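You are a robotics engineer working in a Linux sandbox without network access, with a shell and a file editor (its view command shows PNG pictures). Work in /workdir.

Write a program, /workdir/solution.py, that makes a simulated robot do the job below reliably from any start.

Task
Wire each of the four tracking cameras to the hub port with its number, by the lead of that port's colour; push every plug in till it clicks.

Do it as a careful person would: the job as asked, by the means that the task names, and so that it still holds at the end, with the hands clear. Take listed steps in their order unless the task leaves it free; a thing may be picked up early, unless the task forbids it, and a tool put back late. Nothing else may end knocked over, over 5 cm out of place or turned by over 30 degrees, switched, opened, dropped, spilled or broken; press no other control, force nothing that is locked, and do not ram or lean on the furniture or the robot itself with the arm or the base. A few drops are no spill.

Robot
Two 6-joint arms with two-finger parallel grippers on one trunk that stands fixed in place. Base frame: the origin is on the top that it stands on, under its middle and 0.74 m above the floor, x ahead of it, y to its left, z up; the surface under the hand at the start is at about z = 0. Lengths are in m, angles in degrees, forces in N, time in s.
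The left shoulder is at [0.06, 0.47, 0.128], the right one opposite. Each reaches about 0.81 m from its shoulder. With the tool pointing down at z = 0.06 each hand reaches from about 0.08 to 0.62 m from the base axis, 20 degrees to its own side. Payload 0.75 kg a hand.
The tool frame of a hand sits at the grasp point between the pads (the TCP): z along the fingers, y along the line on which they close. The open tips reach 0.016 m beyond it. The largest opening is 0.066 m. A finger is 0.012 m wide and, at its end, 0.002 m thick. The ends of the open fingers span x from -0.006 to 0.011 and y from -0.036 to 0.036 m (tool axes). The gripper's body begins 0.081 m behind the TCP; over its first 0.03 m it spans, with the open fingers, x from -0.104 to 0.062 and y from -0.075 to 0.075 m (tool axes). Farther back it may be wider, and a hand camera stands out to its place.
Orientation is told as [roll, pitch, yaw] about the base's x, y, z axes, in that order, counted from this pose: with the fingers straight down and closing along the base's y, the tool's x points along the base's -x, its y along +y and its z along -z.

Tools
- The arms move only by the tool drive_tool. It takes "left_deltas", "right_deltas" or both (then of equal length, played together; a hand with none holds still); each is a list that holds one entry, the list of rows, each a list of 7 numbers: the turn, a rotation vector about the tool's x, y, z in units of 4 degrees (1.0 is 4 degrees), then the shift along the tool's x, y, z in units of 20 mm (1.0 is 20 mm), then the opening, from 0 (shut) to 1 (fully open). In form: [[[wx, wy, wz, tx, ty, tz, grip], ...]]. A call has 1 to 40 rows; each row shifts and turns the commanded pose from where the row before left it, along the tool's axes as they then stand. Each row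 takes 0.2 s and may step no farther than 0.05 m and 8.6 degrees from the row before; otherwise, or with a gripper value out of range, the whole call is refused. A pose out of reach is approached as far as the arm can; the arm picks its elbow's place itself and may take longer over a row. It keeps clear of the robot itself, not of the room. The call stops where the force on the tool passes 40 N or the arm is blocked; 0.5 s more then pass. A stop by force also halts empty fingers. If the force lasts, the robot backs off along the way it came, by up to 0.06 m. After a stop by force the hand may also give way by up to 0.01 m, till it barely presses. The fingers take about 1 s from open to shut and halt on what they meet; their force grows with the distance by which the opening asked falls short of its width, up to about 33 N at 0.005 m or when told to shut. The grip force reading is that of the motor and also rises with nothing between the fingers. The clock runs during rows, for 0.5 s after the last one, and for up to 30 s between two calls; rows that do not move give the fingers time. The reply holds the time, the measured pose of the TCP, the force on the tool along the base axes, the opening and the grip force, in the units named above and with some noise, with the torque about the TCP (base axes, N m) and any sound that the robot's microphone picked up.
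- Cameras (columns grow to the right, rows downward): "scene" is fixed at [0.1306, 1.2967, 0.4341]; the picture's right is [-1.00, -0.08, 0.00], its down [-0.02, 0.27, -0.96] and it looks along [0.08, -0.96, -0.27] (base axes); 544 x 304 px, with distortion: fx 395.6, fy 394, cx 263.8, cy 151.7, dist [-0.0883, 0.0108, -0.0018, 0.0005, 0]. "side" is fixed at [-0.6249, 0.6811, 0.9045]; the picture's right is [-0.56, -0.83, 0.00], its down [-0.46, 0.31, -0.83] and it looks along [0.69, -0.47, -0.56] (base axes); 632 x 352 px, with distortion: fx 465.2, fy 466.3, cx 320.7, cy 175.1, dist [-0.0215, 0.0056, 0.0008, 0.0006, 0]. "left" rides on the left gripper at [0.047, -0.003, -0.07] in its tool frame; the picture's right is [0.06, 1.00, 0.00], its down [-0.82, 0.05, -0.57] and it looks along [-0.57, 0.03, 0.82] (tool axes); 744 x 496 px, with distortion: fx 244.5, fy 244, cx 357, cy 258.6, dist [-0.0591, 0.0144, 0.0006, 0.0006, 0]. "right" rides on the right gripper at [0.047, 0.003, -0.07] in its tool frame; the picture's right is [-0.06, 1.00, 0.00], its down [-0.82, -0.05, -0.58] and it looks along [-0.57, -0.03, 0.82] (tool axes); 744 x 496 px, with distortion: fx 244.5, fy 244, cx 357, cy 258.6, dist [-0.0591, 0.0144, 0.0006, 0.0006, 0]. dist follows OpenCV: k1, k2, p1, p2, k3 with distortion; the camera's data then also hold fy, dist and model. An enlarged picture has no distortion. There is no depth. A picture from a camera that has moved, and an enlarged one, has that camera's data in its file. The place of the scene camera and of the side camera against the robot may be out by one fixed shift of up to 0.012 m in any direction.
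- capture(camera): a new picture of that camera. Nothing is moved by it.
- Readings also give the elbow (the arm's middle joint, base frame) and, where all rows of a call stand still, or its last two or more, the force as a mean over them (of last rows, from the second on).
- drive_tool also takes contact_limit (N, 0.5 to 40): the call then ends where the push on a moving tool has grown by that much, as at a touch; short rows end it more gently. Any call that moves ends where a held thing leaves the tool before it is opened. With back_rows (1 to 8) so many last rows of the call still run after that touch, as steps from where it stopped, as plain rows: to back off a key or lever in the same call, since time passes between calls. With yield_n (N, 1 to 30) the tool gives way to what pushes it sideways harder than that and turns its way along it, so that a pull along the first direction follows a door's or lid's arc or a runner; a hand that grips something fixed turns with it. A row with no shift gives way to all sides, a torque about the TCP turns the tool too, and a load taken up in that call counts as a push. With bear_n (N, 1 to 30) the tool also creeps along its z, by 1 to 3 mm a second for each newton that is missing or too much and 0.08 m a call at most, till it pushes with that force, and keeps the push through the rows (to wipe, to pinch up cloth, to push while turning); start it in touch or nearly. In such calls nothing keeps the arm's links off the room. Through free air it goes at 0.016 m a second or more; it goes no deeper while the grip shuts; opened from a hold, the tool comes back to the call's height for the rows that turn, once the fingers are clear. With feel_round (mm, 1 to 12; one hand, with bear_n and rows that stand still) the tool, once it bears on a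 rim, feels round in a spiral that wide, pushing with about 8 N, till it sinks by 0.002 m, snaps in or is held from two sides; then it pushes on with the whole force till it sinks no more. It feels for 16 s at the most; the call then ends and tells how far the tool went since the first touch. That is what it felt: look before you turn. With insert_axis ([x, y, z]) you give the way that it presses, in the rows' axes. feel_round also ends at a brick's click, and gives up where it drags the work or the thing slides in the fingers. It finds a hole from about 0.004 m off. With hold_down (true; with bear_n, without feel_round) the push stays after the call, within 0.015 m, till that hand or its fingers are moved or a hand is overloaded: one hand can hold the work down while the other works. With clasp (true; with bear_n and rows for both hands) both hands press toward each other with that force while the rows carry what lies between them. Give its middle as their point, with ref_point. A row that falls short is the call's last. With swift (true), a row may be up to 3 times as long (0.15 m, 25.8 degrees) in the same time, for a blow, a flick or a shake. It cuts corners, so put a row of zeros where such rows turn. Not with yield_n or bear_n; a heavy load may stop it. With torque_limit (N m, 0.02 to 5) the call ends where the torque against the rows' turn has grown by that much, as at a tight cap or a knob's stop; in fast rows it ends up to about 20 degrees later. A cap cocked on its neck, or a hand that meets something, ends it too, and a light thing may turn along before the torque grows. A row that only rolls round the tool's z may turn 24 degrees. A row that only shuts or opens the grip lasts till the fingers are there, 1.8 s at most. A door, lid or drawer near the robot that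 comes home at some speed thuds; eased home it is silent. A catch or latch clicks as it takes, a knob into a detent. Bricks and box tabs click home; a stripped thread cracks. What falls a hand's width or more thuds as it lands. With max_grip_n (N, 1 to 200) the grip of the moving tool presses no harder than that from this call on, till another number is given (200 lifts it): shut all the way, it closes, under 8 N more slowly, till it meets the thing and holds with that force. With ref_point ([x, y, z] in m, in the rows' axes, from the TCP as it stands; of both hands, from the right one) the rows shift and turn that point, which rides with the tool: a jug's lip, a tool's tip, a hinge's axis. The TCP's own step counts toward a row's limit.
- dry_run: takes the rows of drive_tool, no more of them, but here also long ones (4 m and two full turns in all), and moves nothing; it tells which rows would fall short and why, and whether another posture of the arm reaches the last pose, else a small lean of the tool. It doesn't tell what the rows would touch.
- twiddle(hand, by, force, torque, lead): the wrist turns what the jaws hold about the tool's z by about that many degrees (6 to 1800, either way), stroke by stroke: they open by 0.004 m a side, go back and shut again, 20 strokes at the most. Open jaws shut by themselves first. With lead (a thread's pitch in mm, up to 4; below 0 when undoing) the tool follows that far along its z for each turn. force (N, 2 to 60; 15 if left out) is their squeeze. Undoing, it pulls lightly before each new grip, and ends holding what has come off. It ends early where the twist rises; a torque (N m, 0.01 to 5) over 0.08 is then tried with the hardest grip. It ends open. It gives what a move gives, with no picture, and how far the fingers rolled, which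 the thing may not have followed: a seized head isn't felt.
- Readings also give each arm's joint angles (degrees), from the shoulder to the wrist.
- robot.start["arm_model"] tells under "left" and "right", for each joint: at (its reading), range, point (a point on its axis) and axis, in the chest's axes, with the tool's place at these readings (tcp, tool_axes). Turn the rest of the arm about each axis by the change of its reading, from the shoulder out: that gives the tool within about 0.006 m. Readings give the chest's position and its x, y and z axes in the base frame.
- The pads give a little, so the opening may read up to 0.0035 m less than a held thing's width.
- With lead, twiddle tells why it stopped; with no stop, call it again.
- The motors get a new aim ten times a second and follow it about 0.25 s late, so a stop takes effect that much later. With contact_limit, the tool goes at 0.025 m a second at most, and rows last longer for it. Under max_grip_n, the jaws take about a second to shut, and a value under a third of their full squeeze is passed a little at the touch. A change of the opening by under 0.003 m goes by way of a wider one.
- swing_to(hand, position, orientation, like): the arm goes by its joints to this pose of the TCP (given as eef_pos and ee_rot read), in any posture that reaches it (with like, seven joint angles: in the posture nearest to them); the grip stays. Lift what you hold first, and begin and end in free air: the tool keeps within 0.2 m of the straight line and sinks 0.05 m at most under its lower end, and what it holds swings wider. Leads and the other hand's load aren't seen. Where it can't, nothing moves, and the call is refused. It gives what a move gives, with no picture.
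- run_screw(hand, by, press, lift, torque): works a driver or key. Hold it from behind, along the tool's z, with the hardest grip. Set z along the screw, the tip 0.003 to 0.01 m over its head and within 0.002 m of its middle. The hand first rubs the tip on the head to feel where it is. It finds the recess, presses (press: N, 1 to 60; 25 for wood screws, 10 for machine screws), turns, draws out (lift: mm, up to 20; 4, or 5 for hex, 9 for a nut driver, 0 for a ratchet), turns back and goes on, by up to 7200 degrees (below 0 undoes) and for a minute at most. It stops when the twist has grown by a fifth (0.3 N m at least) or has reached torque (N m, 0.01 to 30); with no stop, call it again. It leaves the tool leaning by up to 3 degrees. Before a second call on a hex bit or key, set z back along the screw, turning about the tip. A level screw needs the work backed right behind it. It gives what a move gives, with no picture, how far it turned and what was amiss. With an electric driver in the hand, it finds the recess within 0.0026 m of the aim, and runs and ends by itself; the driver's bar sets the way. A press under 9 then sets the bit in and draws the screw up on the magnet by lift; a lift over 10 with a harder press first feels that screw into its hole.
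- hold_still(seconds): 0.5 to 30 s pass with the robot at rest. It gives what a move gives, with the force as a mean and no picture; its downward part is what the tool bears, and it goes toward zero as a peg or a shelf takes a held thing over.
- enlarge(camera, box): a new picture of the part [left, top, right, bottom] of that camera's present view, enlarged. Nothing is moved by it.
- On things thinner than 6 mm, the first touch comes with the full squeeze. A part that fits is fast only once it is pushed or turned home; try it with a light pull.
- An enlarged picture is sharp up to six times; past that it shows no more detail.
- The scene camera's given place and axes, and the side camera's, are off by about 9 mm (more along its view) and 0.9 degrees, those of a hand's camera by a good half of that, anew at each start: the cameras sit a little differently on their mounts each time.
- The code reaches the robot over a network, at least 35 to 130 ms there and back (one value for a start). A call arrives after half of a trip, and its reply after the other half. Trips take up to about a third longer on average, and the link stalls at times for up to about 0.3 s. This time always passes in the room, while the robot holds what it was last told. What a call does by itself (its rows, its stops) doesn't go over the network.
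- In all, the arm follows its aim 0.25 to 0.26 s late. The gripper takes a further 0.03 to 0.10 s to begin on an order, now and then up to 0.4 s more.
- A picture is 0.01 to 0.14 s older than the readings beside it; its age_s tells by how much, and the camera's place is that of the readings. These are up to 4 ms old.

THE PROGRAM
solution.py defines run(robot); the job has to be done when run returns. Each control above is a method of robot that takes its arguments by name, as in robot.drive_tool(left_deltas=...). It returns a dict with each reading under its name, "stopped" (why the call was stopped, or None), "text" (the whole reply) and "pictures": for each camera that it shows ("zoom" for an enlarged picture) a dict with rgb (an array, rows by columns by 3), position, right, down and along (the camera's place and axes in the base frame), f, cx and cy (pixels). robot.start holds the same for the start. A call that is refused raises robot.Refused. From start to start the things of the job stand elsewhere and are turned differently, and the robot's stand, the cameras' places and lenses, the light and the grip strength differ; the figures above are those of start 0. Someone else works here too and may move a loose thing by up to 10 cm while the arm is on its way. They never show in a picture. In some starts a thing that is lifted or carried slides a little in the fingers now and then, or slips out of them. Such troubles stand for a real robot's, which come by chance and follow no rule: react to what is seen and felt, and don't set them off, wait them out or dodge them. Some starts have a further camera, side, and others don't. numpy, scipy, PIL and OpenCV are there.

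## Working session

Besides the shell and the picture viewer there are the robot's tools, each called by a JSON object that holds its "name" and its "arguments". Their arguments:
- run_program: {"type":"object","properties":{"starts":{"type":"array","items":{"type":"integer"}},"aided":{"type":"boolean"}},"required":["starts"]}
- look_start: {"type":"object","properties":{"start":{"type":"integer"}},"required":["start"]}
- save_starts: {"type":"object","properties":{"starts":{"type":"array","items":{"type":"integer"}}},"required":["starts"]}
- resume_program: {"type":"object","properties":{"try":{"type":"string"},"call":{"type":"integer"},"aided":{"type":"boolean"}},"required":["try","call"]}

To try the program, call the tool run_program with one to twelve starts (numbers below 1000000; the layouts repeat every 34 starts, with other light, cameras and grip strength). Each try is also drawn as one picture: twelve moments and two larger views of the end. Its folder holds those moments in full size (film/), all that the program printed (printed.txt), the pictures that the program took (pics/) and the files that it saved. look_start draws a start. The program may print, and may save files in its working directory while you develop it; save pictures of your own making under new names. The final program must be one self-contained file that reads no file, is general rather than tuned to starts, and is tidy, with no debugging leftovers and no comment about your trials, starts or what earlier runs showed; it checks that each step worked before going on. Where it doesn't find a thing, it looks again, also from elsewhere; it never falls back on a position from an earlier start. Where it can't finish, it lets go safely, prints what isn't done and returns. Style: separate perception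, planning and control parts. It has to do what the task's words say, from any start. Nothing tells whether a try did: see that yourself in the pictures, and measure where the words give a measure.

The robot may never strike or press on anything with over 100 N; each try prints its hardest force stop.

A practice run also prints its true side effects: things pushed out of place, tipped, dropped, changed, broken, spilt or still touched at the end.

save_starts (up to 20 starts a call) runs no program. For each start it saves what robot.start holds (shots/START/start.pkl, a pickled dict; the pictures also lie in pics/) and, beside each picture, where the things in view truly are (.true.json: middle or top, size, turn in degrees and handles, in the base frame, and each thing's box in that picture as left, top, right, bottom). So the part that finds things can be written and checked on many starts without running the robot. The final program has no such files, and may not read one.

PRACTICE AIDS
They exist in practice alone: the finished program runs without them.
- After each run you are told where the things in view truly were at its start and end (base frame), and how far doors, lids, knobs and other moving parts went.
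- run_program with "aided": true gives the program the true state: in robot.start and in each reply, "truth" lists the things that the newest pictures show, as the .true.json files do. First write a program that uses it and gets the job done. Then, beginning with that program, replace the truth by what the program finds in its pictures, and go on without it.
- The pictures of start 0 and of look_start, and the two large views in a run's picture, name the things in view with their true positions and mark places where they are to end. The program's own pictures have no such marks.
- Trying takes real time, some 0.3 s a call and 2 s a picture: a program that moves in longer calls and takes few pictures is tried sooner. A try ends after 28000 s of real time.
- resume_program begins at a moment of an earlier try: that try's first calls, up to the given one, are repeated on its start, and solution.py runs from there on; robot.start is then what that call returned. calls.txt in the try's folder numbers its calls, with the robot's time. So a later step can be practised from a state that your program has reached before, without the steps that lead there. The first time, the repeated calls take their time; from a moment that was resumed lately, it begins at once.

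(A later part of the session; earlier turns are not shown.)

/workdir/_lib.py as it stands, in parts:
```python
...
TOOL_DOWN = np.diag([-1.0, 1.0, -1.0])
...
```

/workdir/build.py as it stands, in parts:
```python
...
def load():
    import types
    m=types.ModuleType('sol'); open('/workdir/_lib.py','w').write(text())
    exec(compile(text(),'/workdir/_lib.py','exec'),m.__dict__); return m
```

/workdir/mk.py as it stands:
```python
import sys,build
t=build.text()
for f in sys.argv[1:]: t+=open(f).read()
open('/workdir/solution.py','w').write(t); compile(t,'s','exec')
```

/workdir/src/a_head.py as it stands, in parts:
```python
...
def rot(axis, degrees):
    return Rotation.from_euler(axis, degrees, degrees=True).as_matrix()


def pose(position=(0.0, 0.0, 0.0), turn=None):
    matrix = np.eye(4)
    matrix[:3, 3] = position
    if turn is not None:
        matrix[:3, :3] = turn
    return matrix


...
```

```bash
cd /workdir && wc -l runs/014_start*/trace.txt && head -150 runs/014_start1/trace.txt | cut -c1-230
```

```text
   716 runs/014_start0/trace.txt
   903 runs/014_start1/trace.txt
  1240 runs/014_start19/trace.txt
  1063 runs/014_start3/trace.txt
  3922 total
    4 c4   calib left True [2.3, -0.3, 2.8] [0, 0, 0]
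    6 c6   calib right True [-2.2, 8.2, -0.9] [0, 0, 0]
    8 c8     sockets #2 [('r', 369, 59, 19), ('r', 367, 198, 23), ('y', 364, 14, 21), ('g', 371, -41, 15), ('g', 369, 328, 25), ('b', 362, -79, 20)]
   13 c10    sockets #3 [('r', 355, 58, 44), ('y', 357, 8, 42), ('y', 364, -354, 31), ('g', 357, -41, 42), ('b', 360, -89, 38), ('b', 364, -228, 33)]
   19 c13    loose #4 [('y', 0.99, 349, 257, 88), ('g', 1.0, 282, 404, 91), ('b', 0.92, 174, 148, 76)]
   21 c15    loose #5 [('r', 1.0, 109, 300, 92), ('y', 0.96, 339, 263, 88), ('g', 0.98, 276, 407, 90), ('b', 0.88, 172, 159, 74)]
   23 c17    loose #6 [('r', 1.0, 110, 308, 90), ('b', 0.75, 168, 174, 74)]
   28 c20    loose #7 [('y', 0.98, 358, -365, -91), ('g', 1.0, 316, -215, -87), ('b', 0.98, 248, -459, -81)]
   30 c22    loose #8 [('r', 1.0, 164, -322, -87)]
   30 c22  SEARCHED []
   30 c22  TASK yellow socket y 8 plug [349.7, 257.9, 7.5] [0, 0, 88] gap 11 tries 0
   30 c22   shift ('left', 'grasp(-90,28,0)', '[240.0, 140.0, 7.5] [0, 0, 88]')
   33 c23   take left grasp(-90,28,0) clear 13
   36 c25    loose #9 [('y', 1.0, 360, 269, 90)]
   36 c25    lying #9 yellow [364.5, 269.4, 2.5] [-6, -1, 90] 0.89
   36 c25  TASK yellow socket y 8 plug [364.5, 269.4, 2.5] [-6, -1, 90] gap -3 tries 1
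   36 c25   shift ('left', 'grasp(-90,28,0)', '[240.0, 140.0, 2.5] [0, 0, 90]')
   36 c25   take left grasp(-90,28,0) clear -1
   37 c27    loose #10 [('y', 1.0, 365, 268, 90)]
   37 c27    lying #10 yellow [364.9, 269.1, 3.3] [-6, -2, 90] 0.9
   39 c29    loose #11 [('y', 1.0, 368, 269, 90)]
   39 c29    lying #11 yellow [367.2, 270.3, 4.7] [5, 0, 90] 0.89
   39 c29      covered
   42 c32    closed in True [-1.5, 0.5, 4.5]
   43 c33    shut 0.0
   47 c35    GRIP FAILED
   47 c35  TASK green socket y -41 plug [316.0, -215.6, 7.5] [0, 0, -88] gap 49 tries 0
   47 c35   shift ('right', 'grasp(90,28,0)', '[240.0, -100.0, 7.5] [0, 0, -88]')
   50 c36   take right grasp(90,28,0) clear 26
   53 c38    loose #12 [('g', 1.0, 303, -221, -88)]
   53 c38    lying #12 green [304.1, -221.4, 6.7] [2, 1, -88] 0.81
   54 c40    loose #13 [('g', 1.0, 301, -223, -88)]
   54 c40    lying #13 green [302.5, -223.1, 6.3] [-3, 1, -88] 0.82
   58 c43    closed in True [-1.6, -0.0, 4.5]
   60 c44    shut 0.0
   62 c46    GRIP FAILED
   62 c46  TASK green socket y -41 plug [302.5, -223.1, 6.3] [-3, 1, -88] gap 63 tries 1
   62 c46   shift ('right', 'grasp(90,28,0)', '[240.0, -100.0, 6.3] [0, 0, -88]')
   62 c46   take right grasp(90,28,0) clear 33
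   63 c48    loose #14 [('g', 1.0, 306, -214, -84)]
   63 c48    lying #14 green [305.3, -214.4, 7.9] [1, 1, -85] 0.8
   65 c50    loose #15 [('g', 1.0, 303, -215, -85)]
   65 c50    lying #15 green [305.3, -215.8, 6.4] [-3, 1, -86] 0.78
   69 c53    closed in True [-1.0, -0.9, 6.4]
   70 c54    shut 0.0
   73 c56    GRIP FAILED
   73 c56  TASK green socket y -41 plug [305.3, -215.8, 6.4] [-3, 1, -86] gap 60 tries 2
   73 c56   shift ('right', 'grasp(90,28,0)', '[240.0, -100.0, 6.4] [0, 0, -86]')
   73 c56   take right grasp(90,28,0) clear 31
   74 c58    loose #16 [('g', 1.0, 306, -214, -84)]
   74 c58    lying #16 green [306.2, -214.6, 7.1] [-1, 1, -85] 0.85
   75 c60    loose #17 [('g', 1.0, 304, -215, -84)]
   75 c60    lying #17 green [305.5, -215.8, 6.1] [-2, 1, -86] 0.81
   80 c63    closed in True [-1.8, -0.4, 4.5]
   80 c64    shut 0.0265
   90 c72    set down [232.3, -100.6, 28.4] [-180, 28, -176]
   90 c72  TASK yellow socket y -354 plug [358.3, -365.1, 7.5] [0, 0, -91] gap 8 tries 0
   90 c72   shift ('right', 'grasp(90,28,0)', '[260.0, -240.0, 7.5] [0, 0, -61]')
   90 c72   take right grasp(90,28,0) clear 3
   94 c74    loose #19 [('y', 1.0, 354, -371, -89)]
   94 c74    lying #19 yellow [354.3, -372.0, 7.9] [-1, 1, -92] 0.82
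   95 c76    loose #20 [('y', 1.0, 351, -373, -90)]
   95 c76    lying #20 yellow [350.2, -372.3, 9.1] [-2, 3, -91] 0.82
   99 c79    closed in True [-0.9, -0.8, 6.6]
  100 c80    shut 0.0
  103 c82    GRIP FAILED
  103 c82  TASK yellow socket y -354 plug [350.2, -372.3, 9.1] [-2, 3, -91] gap 16 tries 1
  103 c82   shift ('right', 'grasp(90,28,0)', '[260.0, -240.0, 9.1] [0, 0, -61]')
  103 c82   take right grasp(90,28,0) clear 11
  104 c84    loose #21 [('y', 1.0, 353, -371, -90)]
  104 c84    lying #21 yellow [353.4, -372.0, 9.2] [-1, 2, -91] 0.84
  106 c86    loose #22 [('y', 1.0, 350, -372, -89)]
  106 c86    lying #22 yellow [350.7, -372.3, 8.9] [0, 3, -91] 0.79
  110 c89    closed in True [-1.9, -0.6, 6.2]
  111 c90    shut 0.0
  114 c92    GRIP FAILED
  114 c92  TASK yellow socket y -354 plug [350.7, -372.3, 8.9] [0, 3, -91] gap 16 tries 2
  114 c92   shift ('right', 'grasp(90,28,0)', '[260.0, -240.0, 8.9] [0, 0, -61]')
  114 c92   take right grasp(90,28,0) clear 11
  115 c94    loose #23 [('y', 1.0, 354, -364, -92)]
  115 c94    lying #23 yellow [353.1, -364.4, 10.1] [2, 4, -91] 0.89
  117 c96    loose #24 [('y', 1.0, 349, -364, -90)]
  117 c96    lying #24 yellow [350.6, -364.6, 8.8] [0, 3, -92] 0.81
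  120 c99    closed in True [-2.3, 1.7, 7.0]
  122 c100   shut 0.0
  124 c102   GRIP FAILED
  124 c102 TASK green socket y 328 plug [282.1, 404.1, 7.5] [0, 0, 91] gap 78 tries 0
  130 c105   sockets #25 [('g', 374, 321, 30)]
  130 c106 TASK green socket y 328 plug [282.1, 404.1, 7.5] [0, 0, 91] gap 78 tries 0
  130 c106  take left grasp(0,25,0) clear 16
  134 c108   loose #27 [('g', 1.0, 279, 431, 122)]
  134 c108   lying #27 green [279.4, 436.2, 2.3] [3, -1, 122] 0.9
  134 c108 TASK green socket y 328 plug [279.4, 436.2, 2.3] [3, -1, 122] gap 80 tries 1
  134 c108  take left grasp(0,25,0) clear 20
  137 c110   loose #28 [('g', 1.0, 279, 433, 123)]
  137 c110   lying #28 green [280.1, 432.1, 3.5] [2, 1, 121] 0.82
  139 c112   loose #29 [('g', 1.0, 281, 435, 123)]
  139 c112   lying #29 green [281.9, 434.3, 4.7] [2, 1, 122] 0.88
  142 c115   closed in True [0.0, -0.7, 1.8]
  143 c116   shut 0.016
  150 c119   held #30 change [0.9, 0.2, 2.4] [0, 0, 1]
  150 c119   sight True off [-41.7, 4.7, 1.6] sock [374.9, 320.7, 30.3] [0, 3, 1] held [-0.7, 0.2, 13.3] [-180, -25, 179]
  151 c121   held #31 change [-0.3, -0.0, 0.2] [0, 0, 0]
  151 c121   sight True off [-29.2, 0.9, 0.4] sock [375.2, 321.5, 30.7] [0, 3, 1] held [-0.6, 0.2, 13.0] [-180, -26, 179]
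  153 c123   sight True off [-16.7, -2.7, -0.4] sock [375.1, 321.1, 31.2] [0, 3, 1] held [-0.6, 0.2, 13.0] [-180, -26, 179]
  154 c125   lined True [-8.2, -0.1, -0.5]
  158 c126     ! left heard: snap
  158 c126   push 19 [13.7, -0.8, -2.5] True [-19.6, 6.7, 8.6]
  158 c126   home True [13.7, -0.8, -2.5]
  161 c129   sits #33 green True
  161 c129 TASK blue socket y -228 plug [248.9, -459.3, 7.5] [0, 0, -81] gap 118 tries 0
  166 c132   sockets #34 [('b', 368, -234, 34)]
  166 c133 TASK blue socket y -228 plug [248.9, -459.3, 7.5] [0, 0, -81] gap 118 tries 0
  166 c133  take right grasp(0,25,0) clear 39
  171 c135   loose #36 [('b', 0.98, 241, -467, -80)]
  171 c135   lying #36 blue [242.0, -472.7, -0.1] [1, 0, -78] 0.85
  172 c137   loose #37 [('b', 1.0, 240, -475, -80)]
  172 c137   lying #37 blue [240.0, -472.9, 2.7] [2, 1, -79] 0.89
  175 c140     ! right right hand out of reach, approached as far as the arm can: row 2 (row 2: the arm would meet the robot's body; short by 0.003 m and 0.0 degrees)
  175 c140   closed in True [-0.1, 0.7, 10.6]
  176 c141   shut 0.016
  181 c144   held #38 change [-0.4, 0.2, 1.2] [2, 2, 0]
  181 c144   sight True off [-43.9, 0.8, -4.2] sock [368.8, -235.6, 36.4] [2, 0, 1] held [4.6, 0.2, 21.9] [-178, -27, -179]
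  184 c146   held #39 change [0.2, 0.0, -0.1] [0, 0, 0]
  184 c146   sight True off [-26.6, -0.8, 1.2] sock [367.8, -235.3, 35.3] [2, 0, 1] held [4.6, 0.2, 22.1] [-178, -27, -179]
  187 c148   sight True off [-18.4, 1.2, -0.1] sock [368.4, -235.9, 35.8] [2, 0, 1] held [4.6, 0.2, 22.1] [-178, -27, -179]
  189 c150   lined True [-7.8, 0.3, -0.3]
  192 c151     ! right heard: snap
  192 c151   push 19 [15.8, -0.4, -2.7] True [-18.5, -10.9, 7.6]
  192 c151   home True [15.8, -0.4, -2.7]
  194 c154   sits #41 blue True
  194 c154 TASK yellow socket y -354 plug [350.6, -364.6, 8.8] [0, 3, -92] gap 16 tries 3
  194 c154  shift ('right', 'grasp(90,28,0)', '[220.0, -220.0, 8.8] [0, 0, -92]')
  194 c154  take right grasp(90,28,0) clear 10
  197 c156   loose #42 [('y', 1.0, 353, -363, -91)]
  197 c156   lying #42 yellow [353.0, -363.7, 9.1] [3, 4, -91] 0.86
  199 c158   loose #43 [('y', 1.0, 350, -365, -91)]
  199 c158   lying #43 yellow [350.4, -365.0, 9.0] [-2, 3, -92] 0.86
  202 c161   closed in True [-1.6, -0.1, 6.8]
  204 c162   shut 0.0
  206 c164   GRIP FAILED
  206 c164 TASK blue socket y -89 plug [174.9, 148.6, 7.5] [0, 0, 77] gap 187 tries 0
  210 c166   sockets #44 [('b', 367, -94, 33)]
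  210 c167 TASK blue socket y -89 plug [174.9, 148.6, 7.5] [0, 0, 77] gap 187 tries 0
  210 c167  take right grasp(0,25,0) clear 75
  214 c169   loose #46 [('b', 1.0, 191, 225, 73)]
  214 c169   lying #46 blue [190.1, 220.4, 10.9] [-1, -4, 74] 0.88
  214 c169     crowded
  214 c169 TASK blue socket y -89 plug [190.1, 220.4, 10.9] [-1, -4, 74] gap 171 tries 1
  214 c169  take right grasp(0,37,0) clear 101
```

```bash
cd /workdir && cat x5.py; cat runs/013_start1/printed.txt | cut -c1-220 | tail -40
```

```text
def spot(v,colour,near,rad=0.1):
    f=TableMap(v,pose([near[0],near[1],near[2]-BODY[2]/2]),(rad,rad)).plugs(colour)
    sc,g=f[0]
    p,seen=fit_plug(v,colour,g,[0.02]*3+[4,4,8])
    p,seen=fit_plug(v,colour,p,[0.02]*3+[4,4,8],prior=pose(p[:3,3],g[:3,:3]),reach=0.0015)
    print('  spot',round(sc,2),D(p),np.round(seen,2)); keep('plug',view=v,plug=p,colour=colour)
    return p
def run(robot):
  try:
    T=[t for t in robot.start['truth'] if 'plug' in t['name']] if 'truth' in robot.start else []
    CASES={1:('left','yellow',[0.366,0.263]),2:('right','green',[0.463,-0.272]),4:('right','green',[0.408,-0.179]),19:('left','blue',[0.198,0.265]),8:('right','green',[0.453,-0.372])}
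    for k,(name,colour,xy) in CASES.items():
        if any(np.linalg.norm(np.array(t['centre'][:2])-xy)<0.003 for t in T): break
    h=Hand(robot,name)
    h.swing(pose([0.13,0.28*h.side,0.26],tool_turn(0,0)))
    h.drive([h.aim]); v=h.look(); h.calibrate(v)
    pitch=28 if k!=19 else -15
    R=tool_turn(0,pitch); corner=R@np.array([0.003,0,0.0165])
    top=np.array([*xy,0.015])
    h.move(pose(top-corner+[-0.04 if k!=19 else 0,0,0.13],R),pose(top-corner+[-0.04 if k!=19 else 0,0,0.07],R)); v=h.look(); p=spot(v,colour,[*xy,0.008])
    h.grip=0.038/0.066
    def goal(p,z,back=0):
        R=tool_turn(wrap(heading(p)-90*h.side),pitch)
        return pose(p[:3,3]+[-back,0,0.005+z]-R@np.array([0.003,0,0.0165])+R@np.array([0.001,0,0]),R)
    h.correct(goal(p,0.03,0.01),rest=3); v=h.look(); p=spot(v,colour,p[:3,3],0.05)
    for z in (0.017,0.007): h.correct(goal(p,z),step=0.01); print('off',np.round((h.tool-goal(p,0))[:3,3]*1000,1))
    down=(h.tool[:3,:3].T@[0,0,-1]).tolist(); t=h.reply['time']
    h.drive([h.aim],rest=5,bear_n=2,insert_axis=down); print('touch',h.reply['stopped'],np.round((h.tool-goal(p,0))[:3,3]*1000,1),h.reply[name+'_wrist_force'],round(h.reply['time']-t,1))
    h.look(top,300)
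    h.set_opening(0); print('shut',h.opening,np.round((h.tool-goal(p,0))[:3,3]*1000,1),h.reply[name+'_wrist_force']); h.look(top,300)
    h.drive([shifted(h.aim,[-0.015,0,0.03])],step=0.01); print('up',h.opening,h.reply['stopped'],np.round((h.tool-goal(p,0))[:3,3]*1000,1)); h.look(h.tool[:3,3],300)
    if k==19: pitch=42
    h.move(goal(p,0.025,0.08 if k!=19 else 0),step=0.01); print('over',h.opening,np.round((h.tool-goal(p,0))[:3,3]*1000,1))
    h.correct(goal(p,0.003,0.08 if k!=19 else 0),step=0.01); print('down',h.opening,np.round((h.tool-goal(p,0))[:3,3]*1000,1));h.look(h.tool[:3,3],300)
    h.set_opening(0.04)
    h.move(shifted(h.tool,[0,0,0.06])); h.look()
  finally: dump()
  spot 1.0 [364.4, 269.1, 1.7] [2.5, -1.0, 89.8] [0.86 0.75]
  spot 1.0 [367.5, 270.2, 4.5] [3.8, -0.1, 89.9] [0.88 0.63]
off [-3.6  2.5 14.1]
off [-0.3  0.5  7.4]
touch None [ 2.  -0.8  3.7] [-3.1, 1.3, 3.3] 1.8
shut 0.0265 [3.1 0.3 3.7] [-3.9, 3.9, 5.6]
up 0.0265 None [-9.8  1.2 27.6]
over 0.0265 [-81.    4.2  19.3]
down 0.0265 [-79.5  -0.7   8.3]
```

```bash
cd /workdir && grep -h "closed in" -A1 runs/014_start*/trace.txt | grep -v '^--' | paste - - | cut -c1-120 | awk '{$1="";$2="";print}' | head -150
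```

```text
  closed in True [-0.1, 1.6, -1.3] 52 c36 shut 0.016
  closed in True [-0.3, -0.6, -0.0] 89 c63 shut 0.016
  closed in True [-0.7, 0.3, 0.3] 124 c87 shut 0.016
  closed in True [-4.1, -0.6, 3.9] 215 c141 ! left stops so far: 2, the hardest at 40 N
  closed in False [-6.3, 1.7, 16.9] 242 c163 TASK red socket y 154 plug [237.7, -275.5, 7.5] [0, 0, -87] ga
  closed in True [0.8, -0.3, 0.2] 258 c173 ! right stops so far: 2, the hardest at 40 N
  closed in True [-0.5, 0.5, 0.2] 287 c193 ! left stops so far: 2, the hardest at 40 N
  closed in True [1.1, -0.4, 0.7] 334 c225 ! left stops so far: 3, the hardest at 40 N
  closed in True [1.0, 1.2, 7.5] 381 c256 ! right stops so far: 3, the hardest at 40 N
  closed in True [21.9, -1.4, 56.8] 430 c288 ! left stops so far: 3, the hardest at 40 N
  closed in True [-0.6, -2.3, 5.8] 450 c302 ! left stops so far: 3, the hardest at 40 N
  closed in True [15.4, -3.8, 60.5] 526 c355 ! left stops so far: 3, the hardest at 40 N
  closed in True [37.3, -8.1, 25.3] 553 c371 ! left stops so far: 3, the hardest at 40 N
  closed in True [30.5, -16.3, 1.9] 570 c387 ! left stops so far: 4, the hardest at 51 N
  closed in True [25.9, 0.6, 58.0] 580 c399 ! left stops so far: 4, the hardest at 51 N
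  closed in True [19.7, 6.5, 74.6] 592 c411 ! left stops so far: 4, the hardest at 51 N
  closed in False [11.7, -11.8, 28.7] 598 c417 TASK blue socket y -3 plug [94.7, 349.4, 9.4] [-1, -2, 98] g
  closed in True [19.4, -5.8, 34.7] 608 c428 ! left stops so far: 4, the hardest at 51 N
  closed in True [0.6, -0.8, -0.4] 686 c480 ! left stops so far: 5, the hardest at 51 N
  closed in True [-1.5, 0.5, 4.5] 43 c33 shut 0.0
  closed in True [-1.6, -0.0, 4.5] 60 c44 shut 0.0
  closed in True [-1.0, -0.9, 6.4] 70 c54 shut 0.0
  closed in True [-1.8, -0.4, 4.5] 80 c64 shut 0.0265
  closed in True [-0.9, -0.8, 6.6] 100 c80 shut 0.0
  closed in True [-1.9, -0.6, 6.2] 111 c90 shut 0.0
  closed in True [-2.3, 1.7, 7.0] 122 c100 shut 0.0
  closed in True [0.0, -0.7, 1.8] 143 c116 shut 0.016
  closed in True [-0.1, 0.7, 10.6] 176 c141 shut 0.016
  closed in True [-1.6, -0.1, 6.8] 204 c162 shut 0.0
  closed in True [-2.8, 0.2, 0.4] 223 c178 shut 0.016
  closed in True [-0.3, 1.1, 1.8] 244 c195 shut 0.016
  closed in True [0.7, 1.1, 0.8] 287 c230 shut 0.016
  closed in True [-2.3, 0.9, 7.3] 345 c267 ! right stops so far: 1, the hardest at 40 N
  closed in True [-1.9, -0.5, 5.7] 360 c279 ! left stops so far: 1, the hardest at 40 N
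  closed in True [-0.2, -0.6, 3.5] 379 c292 ! right stops so far: 1, the hardest at 40 N
  closed in True [-1.9, -0.1, 4.4] 395 c304 ! left stops so far: 1, the hardest at 40 N
  closed in True [1.6, -1.6, 5.8] 412 c315 ! right stops so far: 1, the hardest at 40 N
  closed in True [-0.8, -1.2, 8.3] 468 c347 ! right stops so far: 1, the hardest at 40 N
  closed in True [-1.3, 0.6, 3.9] 483 c359 ! left stops so far: 1, the hardest at 40 N
  closed in True [-0.9, 0.2, 7.3] 514 c381 ! right stops so far: 1, the hardest at 40 N
  closed in True [-1.4, 0.1, 7.3] 541 c396 ! right stops so far: 1, the hardest at 40 N
  closed in True [4.6, 3.2, 13.8] 557 c407 ! right stops so far: 1, the hardest at 40 N
  closed in True [-2.1, -0.3, 7.4] 572 c417 ! right stops so far: 1, the hardest at 40 N
  closed in True [-0.3, -1.2, 7.5] 588 c427 ! right stops so far: 1, the hardest at 40 N
  closed in True [-2.1, -0.4, 7.7] 635 c459 ! right stops so far: 2, the hardest at 40 N
  closed in True [-0.6, -0.1, 7.1] 645 c469 ! right stops so far: 2, the hardest at 40 N
  closed in True [-1.3, -1.0, 4.2] 48 c33 shut 0.027
  closed in True [-0.5, 0.4, 1.6] 74 c52 shut 0.0181
  closed in True [-0.1, 0.6, 2.6] 111 c81 shut 0.016
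  closed in True [3.6, -1.6, -0.3] 165 c113 shut 0.016
  closed in True [0.9, 0.2, 3.8] 240 c158 shut 0.0163
  closed in True [-1.3, -0.0, 6.8] 304 c204 ! left stops so far: 2, the hardest at 40 N
  closed in True [-2.0, 0.7, 6.0] 366 c253 ! left stops so far: 4, the hardest at 40 N
  closed in True [-1.2, 1.1, 2.1] 408 c280 ! right stops so far: 4, the hardest at 40 N
  closed in True [0.9, -1.3, 2.8] 434 c298 ! left stops so far: 4, the hardest at 40 N
  closed in True [3.5, -2.5, 15.3] 486 c332 ! left stops so far: 4, the hardest at 40 N
  closed in True [3.4, -1.7, 17.4] 499 c342 ! left stops so far: 4, the hardest at 40 N
  closed in True [-0.5, -0.8, 4.6] 556 c369 ! left stops so far: 4, the hardest at 40 N
  closed in True [-1.4, -1.4, 3.1] 646 c424 ! right stops so far: 5, the hardest at 40 N
  closed in False [-2.1, -9.0, 18.8] 685 c446 TASK green socket y -1 plug [232.7, -158.0, 17.4] [87, 12, -9
  closed in True [22.1, -20.2, 70.3] 705 c459 ! left stops so far: 5, the hardest at 40 N
  closed in True [-0.7, -0.6, 1.9] 719 c470 ! left stops so far: 5, the hardest at 40 N
  closed in True [0.6, -0.7, -1.3] 755 c494 ! right stops so far: 5, the hardest at 40 N
  closed in True [9.0, 0.6, 55.6] 788 c515 ! left stops so far: 5, the hardest at 40 N
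  closed in True [15.7, 3.4, 12.8] 808 c529 ! left stops so far: 5, the hardest at 40 N
  closed in True [22.3, 38.4, 32.1] 823 c545 ! left stops so far: 5, the hardest at 40 N
  closed in False [28.1, 58.8, 39.6] 828 c551 TASK red socket y 227 plug [168.1, 426.2, -22.1] [-3, -3, 76]
  closed in True [27.7, 62.9, 43.5] 837 c561 ! left stops so far: 5, the hardest at 40 N
  closed in False [32.9, 76.2, 57.7] 842 c567 TASK red socket y 227 plug [163.9, 409.1, -39.7] [-3, -3, 80]
  closed in True [30.8, 75.3, 55.0] 850 c577 ! left stops so far: 5, the hardest at 40 N
  closed in True [1.0, 1.6, -0.6] 889 c608 ! right stops so far: 5, the hardest at 40 N
  closed in True [18.0, 25.1, 78.5] 954 c642 ! right stops so far: 5, the hardest at 40 N
  closed in True [17.7, 17.8, 78.5] 966 c654 ! right stops so far: 5, the hardest at 40 N
  closed in True [14.9, 20.2, 78.6] 994 c672 ! right stops so far: 5, the hardest at 40 N
  closed in True [14.9, 16.9, 77.5] 1006 c684 ! right stops so far: 5, the hardest at 40 N
  closed in True [15.9, 24.7, 78.4] 1017 c696 ! right stops so far: 5, the hardest at 40 N
  closed in True [18.4, 29.2, 78.1] 1028 c708 ! right stops so far: 5, the hardest at 40 N
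  closed in False [-4.5, 1.8, 12.5] 1041 c715 TASK green socket y -1 plug [160.8, -0.8, -0.7] [18, 0, 8] gap
  closed in True [-1.3, -1.0, 3.1] 74 c52 shut 0.0
  closed in True [-1.4, -0.3, 3.4] 84 c62 shut 0.0
  closed in True [-0.6, -0.4, 5.5] 95 c72 shut 0.0
  closed in True [0.2, 0.3, -0.9] 111 c85 shut 0.0158
  closed in True [-0.3, -0.6, -0.1] 147 c110 shut 0.0158
  closed in True [-1.2, -0.1, 4.0] 196 c146 shut 0.0267
  closed in True [-0.1, -0.3, 3.1] 227 c168 shut 0.0158
  closed in True [-1.0, 1.0, 0.5] 275 c192 shut 0.0158
  closed in True [-0.7, 0.3, 1.6] 305 c213 shut 0.0158
  closed in True [-0.4, 0.1, 0.4] 354 c246 shut 0.0158
  closed in True [-0.5, 0.4, 0.1] 377 c264 shut 0.0158
  closed in True [0.1, -5.4, 18.4] 431 c295 ! left stops so far: 1, the hardest at 40 N
  closed in True [0.3, -4.0, 18.6] 440 c305 ! left stops so far: 1, the hardest at 40 N
  closed in True [-0.5, -4.0, 18.5] 450 c315 ! left stops so far: 1, the hardest at 40 N
  closed in True [0.3, -4.6, 18.8] 460 c326 ! left stops so far: 1, the hardest at 40 N
  closed in True [1.9, 0.6, 2.1] 481 c340 ! right stops so far: 1, the hardest at 40 N
  closed in True [0.7, -0.7, 13.2] 496 c351 ! left stops so far: 1, the hardest at 40 N
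  closed in True [0.7, -1.7, 12.9] 506 c361 ! left stops so far: 1, the hardest at 40 N
  closed in True [1.3, 0.0, 11.1] 516 c371 ! left stops so far: 1, the hardest at 40 N
  closed in True [-0.9, -4.6, 2.3] 584 c424 ! left stops so far: 1, the hardest at 40 N
  closed in True [-0.1, -0.8, 1.6] 604 c442 ! left stops so far: 1, the hardest at 40 N
  closed in True [40.6, -7.9, 87.9] 686 c502 ! left stops so far: 1, the hardest at 40 N
  closed in False [-21.2, -3.3, 24.5] 708 c513 TASK blue socket y 9 plug [-5.6, 342.4, 4.0] [95, -5, 93] ga
  closed in True [9.4, 59.3, 150.5] 730 c530 ! left stops so far: 1, the hardest at 40 N
  closed in True [121.2, -9.2, 180.1] 745 c543 ! left stops so far: 1, the hardest at 40 N
  closed in True [-31.6, -6.9, 20.3] 938 c671 ! left stops so far: 1, the hardest at 40 N
  closed in True [19.5, 28.0, 91.9] 952 c683 ! left stops so far: 1, the hardest at 40 N
  closed in True [43.3, -8.3, 88.2] 1083 c777 ! left stops so far: 1, the hardest at 40 N
  closed in True [10.5, -6.5, 90.6] 1095 c789 ! left stops so far: 1, the hardest at 40 N
```

```bash
cd /workdir && sed -i 's/ | \(left\|right\) stops so far[^|]*//; /stops so far: [0-9]*, the hardest at [0-9]* N$/d' runs/014_start*/trace.txt; grep -h '  ! ' runs/014_start*/trace.txt | sed 's/^[^!]*!//; s/[0-9.]\+/N/g' | cut -c1-150 | sort | uniq -c | sort -rn | head -30
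```

```text
     37  move short left [N, N, N] [-N, N, N] wanted [N, N, N] [-N, N, N]
     34  move short left [N, N, N] [N, N, N] wanted [N, N, N] [N, N, N]
     30  move short right [N, -N, N] [-N, N, N] wanted [N, -N, N] [-N, N, N]
     15  move short left [N, N, N] [-N, N, N] wanted [N, N, N] [N, N, -N]
     14  left stops so far: N, the hardest at N N | stopped in row N (left hand): LIMIT
     12  move short left [N, N, N] [-N, N, N] wanted [N, N, N] [N, N, N]
      9  right stopped in row N (right hand): LIMIT
      8  right stops so far: N, the hardest at N N | stopped in row N (right hand): LIMIT
      8  move short left [-N, N, N] [N, N, N] wanted [-N, N, N] [N, N, N]
      7  move short left [N, N, N] [N, N, -N] wanted [N, N, N] [N, N, -N]
      7  move short left [N, N, N] [-N, N, -N] wanted [N, N, N] [-N, N, -N]
      6  move short left [N, N, N] [-N, N, N] wanted [N, N, -N] [N, N, -N]
      6  move short left [N, N, N] [-N, N, -N] wanted [N, N, N] [N, N, N]
      6  move short left [-N, N, N] [-N, N, N] wanted [-N, N, N] [N, N, N]
      6  left stops so far: N, the hardest at N N | stopped in row N (left hand): the force on the tool passed its limit at N N (the readings are from after t
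      5  move short left [N, N, N] [N, N, N] wanted [-N, N, N] [N, N, N]
      5  move short left [N, N, N] [N, N, -N] wanted [N, N, N] [-N, N, -N]
      5  move short left [N, N, N] [-N, N, N] wanted [-N, N, N] [N, N, N]
      4  move short left [N, N, N] [N, -N, N] wanted [N, N, N] [N, N, N]
      4  left stopped in row N (left hand): LIMIT
      4  left heard: snap
      3  right heard: snap | stopped in row N (right hand): LIMIT
      2  right heard: snap | stops so far: N, the hardest at N N | stopped in row N (right hand): the force on the tool passed its limit at N N (the readings 
      2  right heard: snap
      2  move short right [N, -N, N] [N, N, N] wanted [N, -N, N] [N, N, N]
      2  move short left [N, N, N] [N, N, N] wanted [N, N, N] [-N, N, N]
      2  move short left [N, N, N] [N, N, -N] wanted [N, N, N] [N, N, N]
      2  move short left [N, N, N] [N, -N, N] wanted [-N, N, N] [N, N, N]
      2  move short left [N, N, N] [-N, N, -N] wanted [N, N, N] [-N, N, N]
      2  move short left [N, N, N] [-N, N, -N] wanted [-N, N, N] [N, N, N]
```

```bash
cd /workdir && awk '$1>=120 && $1<=440' runs/014_start0/trace.txt | grep -v -e 'loose #' -e 'held #' | cut -c1-210 | head -190
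```

```text
  123 c86    closed in True [-0.7, 0.3, 0.3]
  124 c87    shut 0.016
  129 c90    sight True off [-44.9, 3.6, 10.4] sock [425.9, 49.5, 38.8] [0, 0, 1] held [2.3, -0.1, 12.3] [-179, -31, 179]
  131 c92    sight True off [-30.7, 0.9, 0.3] sock [425.5, 49.4, 38.4] [0, 0, 1] held [2.3, -0.1, 12.3] [-179, -31, 179]
  134 c94    sight True off [-16.3, 2.2, 1.0] sock [425.5, 48.8, 37.9] [0, 0, 1] held [2.3, -0.1, 12.3] [-179, -31, 179]
  136 c96    lined True [-8.5, 0.3, -0.2]
  139 c97      ! right stopped in row 13 (right hand): LIMIT
  139 c97    push 19 [9.4, -0.1, -0.6] False [6.2, 14.7, 2.1]
  140 c98      ! right stopped in row 4 (right hand): LIMIT
  140 c98    push 26 [9.4, -0.2, -0.7] False [7.1, 16.1, 2.0]
  140 c98    home False [9.4, -0.2, -0.7]
  143 c100   sight True off [-38.8, -3.8, -11.6] sock [424.7, 49.4, 38.3] [0, 0, 1] held [2.4, 0.0, 12.1] [-180, -32, -180]
  145 c102   sight True off [-34.9, 2.4, -0.0] sock [425.1, 49.4, 38.3] [0, 0, 1] held [2.4, 0.0, 12.0] [-180, -32, -180]
  147 c104   sight True off [-16.9, 0.5, 13.1] sock [425.1, 49.4, 38.3] [0, 0, 1] held [2.4, 0.0, 12.0] [-180, -32, -180]
  150 c107   lined True [-6.0, -0.3, -0.8]
  153 c108     ! right stopped in row 11 (right hand): LIMIT
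  153 c108   push 19 [1.3, 0.8, -4.0] False [5.2, 11.5, 2.2]
  161 c109     ! right the right tool went since the first touch: [0.0002, 0.0087, -0.0017] | stops so far: 1, the hardest at 40 N | stopped in row 2 (right hand): the force on the tool passed its limit at 40 N
  161 c109   home False [0.8, 14.6, -5.9]
  163 c111   sight True off [-38.5, 10.6, -16.3] sock [425.3, 49.1, 38.1] [0, 0, 1] held [2.3, -0.0, 12.2] [-180, -31, -179]
  166 c113   sight True off [-31.3, 0.8, 1.0] sock [425.6, 49.2, 38.5] [0, 0, 1] held [2.5, 0.0, 12.0] [180, -31, -179]
  168 c115   sight True off [-21.6, 1.1, 7.9] sock [425.6, 49.2, 38.5] [0, 0, 1] held [2.5, 0.0, 12.0] [180, -31, -179]
  170 c117   lined True [-8.5, 0.5, 0.6]
  173 c118   push 19 [0.6, 13.1, -4.1] False [-18.8, -25.0, 1.3]
  182 c119     ! right the right tool went since the first touch: [-0.0002, 0.0042, -0.0002] | stops so far: 2, the hardest at 40 N | stopped in row 2 (right hand): the arm was blocked; the commanded pose is no
  182 c119   home False [-0.2, 20.5, -5.4]
  194 c127   set down [243.9, 86.6, 19.9] [-180, 31, -179]
  194 c127 TASK green socket y 427 plug [332.2, 468.7, 7.5] [0, 0, 89] gap 87 tries 0
  201 c130   sockets #41 [('g', 425, 417, 32)]
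  201 c131 TASK green socket y 427 plug [332.2, 468.7, 7.5] [0, 0, 89] gap 87 tries 0
  201 c131  take left grasp(0,25,0) clear 18
  206 c133   lying #43 green [359.0, 547.3, 6.8] [-1, -1, 85] 0.56
  206 c133 TASK green socket y 427 plug [359.0, 547.3, 6.8] [-1, -1, 85] gap 59 tries 1
  206 c133  take left grasp(0,25,-17) clear 22
  209 c135   lying #44 green [361.8, 543.9, 5.6] [-1, 0, 85] 0.84
  210 c137   lying #45 green [363.2, 548.1, 2.5] [-3, -2, 86] 0.66
  214 c140     ! left stops so far: 2, the hardest at 40 N | stopped in row 3 (left hand): LIMIT
  214 c140   closed in True [-4.1, -0.6, 3.9]
  215 c141   shut 0.016
  220 c144   sight True off [-47.3, -0.5, 10.3] sock [425.2, 418.2, 32.1] [-1, 2, 2] held [6.2, 0.2, 13.4] [-178, -25, 178]
  222 c146   sight True off [-28.9, 0.5, 0.8] sock [425.2, 417.1, 32.4] [-1, 2, 2] held [6.2, 0.3, 13.5] [-179, -25, 178]
  224 c148   sight True off [-15.5, -0.4, 1.0] sock [425.2, 417.0, 32.5] [-1, 2, 2] held [6.2, 0.3, 13.5] [-179, -25, 178]
  225 c150   lined True [-7.8, -0.6, 0.6]
  229 c151   push 19 [14.1, -0.9, -2.3] True [-23.8, 1.8, 7.8]
  229 c151   home True [14.1, -0.9, -2.3]
  231 c154   sits #49 green True
  231 c154 TASK green socket y 45 plug [250.0, 86.7, 7.6] [0, 0, 1] gap 176 tries 1
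  235 c156   sockets #50 [('g', 427, 50, 35)]
  235 c157 TASK green socket y 45 plug [250.0, 86.7, 7.6] [0, 0, 1] gap 176 tries 1
  235 c157  take left grasp(0,25,0) clear 84
  238 c159   lying #52 green [267.0, 35.9, 9.8] [-2, 1, -20] 0.62
  238 c159     crowded
  238 c159 TASK green socket y 45 plug [267.0, 35.9, 9.8] [-2, 1, -20] gap 160 tries 2
  238 c159  take left grasp(0,25,0) clear 79
  241 c161   lying #53 green [261.3, 35.9, 5.9] [-2, 0, -20] 0.71
  241 c161     crowded
  242 c163   lying #54 green [263.5, 34.8, 11.8] [84, -2, -21] 0.49
  242 c163     crowded
  242 c163   closed in False [-6.3, 1.7, 16.9]
  242 c163 TASK red socket y 154 plug [237.7, -275.5, 7.5] [0, 0, -87] gap 194 tries 0
  242 c163  shift ('right', 'grasp(0,25,0)', '[240.0, -140.0, 7.5] [0, 0, -87]')
  247 c164  take right grasp(0,25,0) clear 55
  251 c166   lying #55 red [225.2, -260.3, 6.4] [1, -1, -65] 0.88
  253 c168   lying #56 red [225.0, -257.6, 7.5] [1, -1, -64] 0.89
  257 c172   closed in True [0.8, -0.3, 0.2]
  258 c173   shut 0.016
  268 c181   set down [255.8, -135.2, 19.8] [180, 25, 93]
  268 c181 TASK red socket y 154 plug [256.0, -140.0, 7.5] [0, 0, -87] gap 174 tries 1
  276 c184   sockets #58 [('r', 429, 149, 34)]
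  276 c185 TASK red socket y 154 plug [256.0, -140.0, 7.5] [0, 0, -87] gap 174 tries 1
  276 c185  take left grasp(0,25,0) clear 90
  281 c187   lying #60 red [256.3, -134.1, 7.0] [-2, 3, -72] 0.85
  283 c189   lying #61 red [257.7, -134.3, 8.1] [-1, 2, -72] 0.89
  286 c192   closed in True [-0.5, 0.5, 0.2]
  287 c193   shut 0.016
  292 c196   sight True off [-45.2, 1.0, 18.3] sock [428.7, 149.9, 34.8] [-1, 1, 2] held [1.4, 0.3, 12.9] [178, -27, -179]
  295 c198   sight True off [-29.6, -0.7, -0.1] sock [427.6, 149.6, 34.9] [-1, 1, 2] held [1.6, 0.3, 12.5] [178, -28, -179]
  297 c200   sight True off [-16.5, 0.2, 0.5] sock [427.2, 149.1, 35.4] [-1, 1, 2] held [1.6, 0.3, 12.5] [178, -28, -179]
  301 c204   lined True [-5.1, -0.2, 0.3]
  304 c205   push 19 [9.7, -1.2, -1.4] False [-19.6, 14.4, 2.9]
  306 c206     ! left heard: snap | stops so far: 3, the hardest at 40 N | stopped in row 7 (left hand): the force on the tool passed its limit at 40 N (the readings are from after the stop); the commanded pose
  306 c206   push 26 [14.6, -1.5, -3.6] True [0.6, -1.7, 1.4]
  306 c206   home True [14.6, -1.5, -3.6]
  308 c209   sits #65 red True
  308 c209 TASK red socket y 291 plug [201.1, 370.9, 7.5] [0, 0, 106] gap 220 tries 0
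  311 c211   sockets #66 [('r', 426, 289, 33)]
  311 c212 TASK red socket y 291 plug [201.1, 370.9, 7.5] [0, 0, 106] gap 220 tries 0
  311 c212  take left grasp(0,25,0) clear 45
  322 c216 TASK red socket y 291 plug [204.9, 531.4, 7.5] [0, 0, 95] gap 214 tries 1
  322 c216  take left grasp(0,25,9) clear 20
  327 c218   lying #70 red [206.7, 540.1, 0.2] [3, -2, 94] 0.84
  328 c220   lying #71 red [209.4, 534.3, 7.3] [-1, -1, 95] 0.88
  333 c224   closed in True [1.1, -0.4, 0.7]
  334 c225   shut 0.0158
  339 c228   sight True off [-44.8, 2.3, 9.3] sock [426.2, 290.0, 33.9] [-1, 1, 2] held [3.7, 0.3, 13.2] [180, -23, 180]
  342 c230   sight True off [-30.6, -0.5, 1.5] sock [426.8, 289.2, 33.3] [-1, 1, 2] held [3.7, 0.2, 13.0] [180, -23, 180]
  345 c232   sight True off [-16.2, 0.4, -0.4] sock [426.9, 288.8, 33.4] [-1, 1, 2] held [3.7, 0.2, 13.0] [180, -23, 180]
  347 c235   lined True [-5.5, 0.2, 0.5]
  350 c236   push 19 [13.0, -1.8, -1.5] True [-21.4, 7.6, 7.8]
  350 c236   home True [13.0, -1.8, -1.5]
  353 c239   sits #75 red True
  353 c239 TASK blue socket y -3 plug [192.9, 281.2, 7.5] [0, 0, 88] gap 230 tries 0
  356 c241   sockets #76 [('b', 427, 0, 36)]
  356 c242 TASK blue socket y -3 plug [192.9, 281.2, 7.5] [0, 0, 88] gap 230 tries 0
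  356 c242  take left grasp(0,25,0) clear 99
  361 c244   lying #78 blue [110.4, 284.1, 6.1] [-1, 0, 105] 0.9
  361 c244 TASK blue socket y -141 plug [137.7, -355.4, 7.5] [0, 0, -97] gap 296 tries 0
  369 c247   sockets #79 [('b', 427, -141, 36)]
  369 c248 TASK blue socket y -141 plug [137.7, -355.4, 7.5] [0, 0, -97] gap 296 tries 0
  369 c248  take right grasp(0,25,-9) clear 21
  374 c250   lying #81 blue [133.0, -363.6, 4.7] [2, -1, -93] 0.85
  376 c252   lying #82 blue [128.5, -370.0, -1.0] [-3, -5, -90] 0.56
  380 c255     ! right stops so far: 3, the hardest at 40 N | stopped in row 3 (right hand): LIMIT
  380 c255   closed in True [1.0, 1.2, 7.5]
  381 c256   shut 0.0158
  386 c259   sight True off [-32.4, 2.8, -7.2] sock [426.3, -140.6, 36.9] [-1, 0, 2] held [-3.1, 1.3, 32.8] [-178, -27, 179]
  388 c261   sight True off [-30.7, -1.6, 0.1] sock [425.8, -140.1, 37.3] [-1, 0, 2] held [-1.1, 1.0, 28.4] [-177, -32, 178]
  390 c263   sight True off [-14.6, 3.5, 5.9] sock [425.8, -140.1, 37.3] [-1, 0, 2] held [-1.1, 1.0, 28.4] [-177, -32, 178]
  395 c268   lined True [-2.0, 1.3, 1.6]
  398 c269   push 19 [19.5, -1.0, -0.5] False [-6.6, -7.6, -0.4]
  399 c270   push 26 [20.2, 1.3, -2.2] False [-11.9, -10.0, 1.3]
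  400 c271   home True [19.1, -2.2, -4.7]
  403 c274   sits #86 blue True
  403 c274 TASK blue socket y -3 plug [110.4, 284.1, 6.1] [-1, 0, 105] gap 312 tries 1
  406 c275  take left grasp(0,25,9) clear 70
  411 c277   lying #87 blue [102.0, 347.0, 12.6] [87, 1, 98] 0.85
  411 c277 TASK blue socket y -3 plug [102.0, 347.0, 12.6] [87, 1, 98] gap 320 tries 2
  411 c277  shift ('left', 'grasp(90,40,0)', '[160.0, 300.0, 12.6] [0, 0, 98]')
  411 c277  take left grasp(90,40,0) clear 6
  422 c280   lying #88 blue [93.9, 350.8, 8.1] [90, -1, 99] 0.85
  424 c281     ! move short left [126.6, 350.3, 87.7] [178, 40, 8] wanted [110.8, 353.4, 57.1] [180, 40, 9]
  424 c282   lying #89 blue [93.8, 349.9, 7.8] [94, -1, 99] 0.84
  425 c283     ! move short left [126.4, 350.3, 87.5] [178, 40, 8] wanted [108.4, 352.3, 47.1] [180, 40, 9]
  426 c284     ! move short left [126.3, 350.3, 87.4] [178, 40, 8] wanted [107.9, 352.2, 45.2] [180, 40, 9]
  426 c285     ! move short left [126.2, 350.3, 87.3] [178, 41, 8] wanted [106.3, 352.0, 38.4] [180, 40, 9]
  427 c286     ! move short left [126.1, 350.4, 87.3] [178, 41, 8] wanted [105.9, 351.9, 36.4] [180, 40, 9]
  429 c287   closed in True [21.9, -1.4, 56.8]
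  430 c288   shut 0.0
  433 c290   GRIP FAILED
  433 c290 TASK green socket y 45 plug [263.5, 34.8, 11.8] [84, -2, -21] gap 163 tries 3
  433 c290  shift ('left', 'grasp(-90,40,0)', '[220.0, 60.0, 11.8] [0, 0, -21]')
  433 c290  take left grasp(-90,40,0) clear 34
  436 c291     ! move short left [258.9, 52.7, 142.6] [-172, 44, 75] wanted [273.0, 59.8, 101.7] [180, 40, 69]
```

```bash
cd /workdir && ls runs/014_start0 runs/014_start0/film; sed -n '275,296p' runs/014_start0/calls.txt | cut -c1-260; python3 -c "
import pickle;s=pickle.load(open('shots/0/start.pkl','rb'));m=s['arm_model']['left']
for k in m: print(k,m[k])"
```

```text
runs/014_start0:
calls.txt
film
film.png
log.pkl
pics
printed.txt
solution.py
trace.txt

runs/014_start0/film:
00_0s.png
01_28s.png
02_66s.png
03_95s.png
04_119s.png
05_161s.png
06_235s.png
07_297s.png
08_374s.png
09_467s.png
10_639s.png
11_718s.png
275 406.3 s drive_tool
276 411.2 s drive_tool
277 411.3 s capture
278 420.2 s drive_tool
279 422.4 s drive_tool
280 422.5 s capture
281 423.6 s drive_tool
282 423.7 s enlarge
283 424.7 s drive_tool
284 425.6 s drive_tool
285 426.4 s drive_tool
286 427.2 s drive_tool
287 428.8 s drive_tool
288 430.1 s drive_tool
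289 431.5 s drive_tool
290 432.7 s drive_tool
291 436.2 s drive_tool
292 436.3 s capture
293 440.6 s drive_tool
294 440.8 s capture
295 443.4 s drive_tool
296 443.6 s capture
at [37.51, -4.33, 0.0, 82.48, -0.03, 102.97, 37.3]
range [[-175.0, 175.0], [-104.0, 70.0], [0.0, 0.0], [2.0, 178.0], [-175.0, 175.0], [-105.0, 126.0], [-175.0, 175.0]]
point [[0.06, 0.47, -0.048], [0.06, 0.47, 0.0], [0.06, 0.47, 0.0], [0.0891, 0.4477, 0.3037], [0.2444, 0.3285, 0.3448], [0.322, 0.2689, 0.3653], [0.3204, 0.2702, 0.2606]]
axis [[0.0, 0.0, -1.0], [0.6088, 0.7933, 0.0], [0.0, 0.0, 0.0], [0.6088, 0.7933, 0.0], [-0.7764, 0.5959, -0.2054], [0.6088, 0.7933, 0.0005], [0.0152, -0.0122, 0.9998]]
slides [False, False, False, False, False, False, False]
tcp [0.3191, 0.2713, 0.1656]
tool_axes [[-0.9999, 0.0027, 0.0144], [0.0028, 0.9999, 0.0122], [-0.0144, 0.0122, -0.9998]]
```

View /workdir/runs/014_start0/film.png

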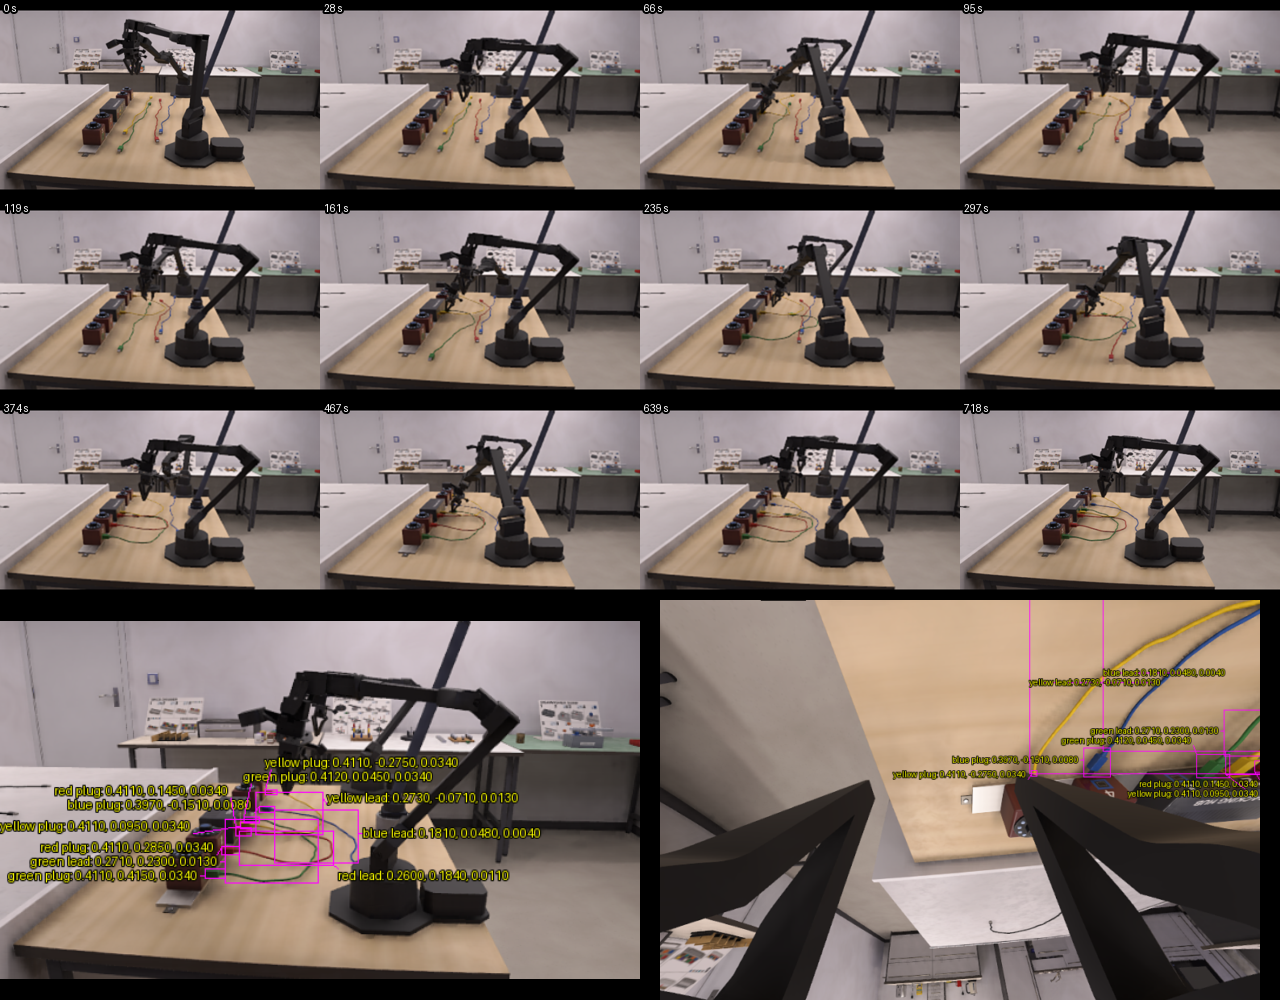

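```bash
cd /workdir && cat > x6.py <<'E'

def run(robot):
    print(robot.start['text'][:1500])
    import pickle
    print([k for k in robot.start])
    def tool(r): return pose(r['left_eef_pos'],rot('xyz',r['left_ee_rot'])@TOOL_DOWN)
    T=tool(robot.start)
    d=T[:3,:3].T@np.array([-0.016,0.003,-0.03])/0.02
    row=[0,0,0,*d.tolist(),0.6]
    r=robot.dry_run(left_deltas=[[row]]); print('DRY',r)
    r=robot.drive_tool(left_deltas=[[row,[0,0,0,0,0,0,0.6]]]); print(r['text'])
    r=robot.dry_run(left_deltas=[[[0,0,0,0,0,0,0.6]]]); print('DRY',r['text'])
E
python3 mk.py x6.py
```

```text
(no output)
```

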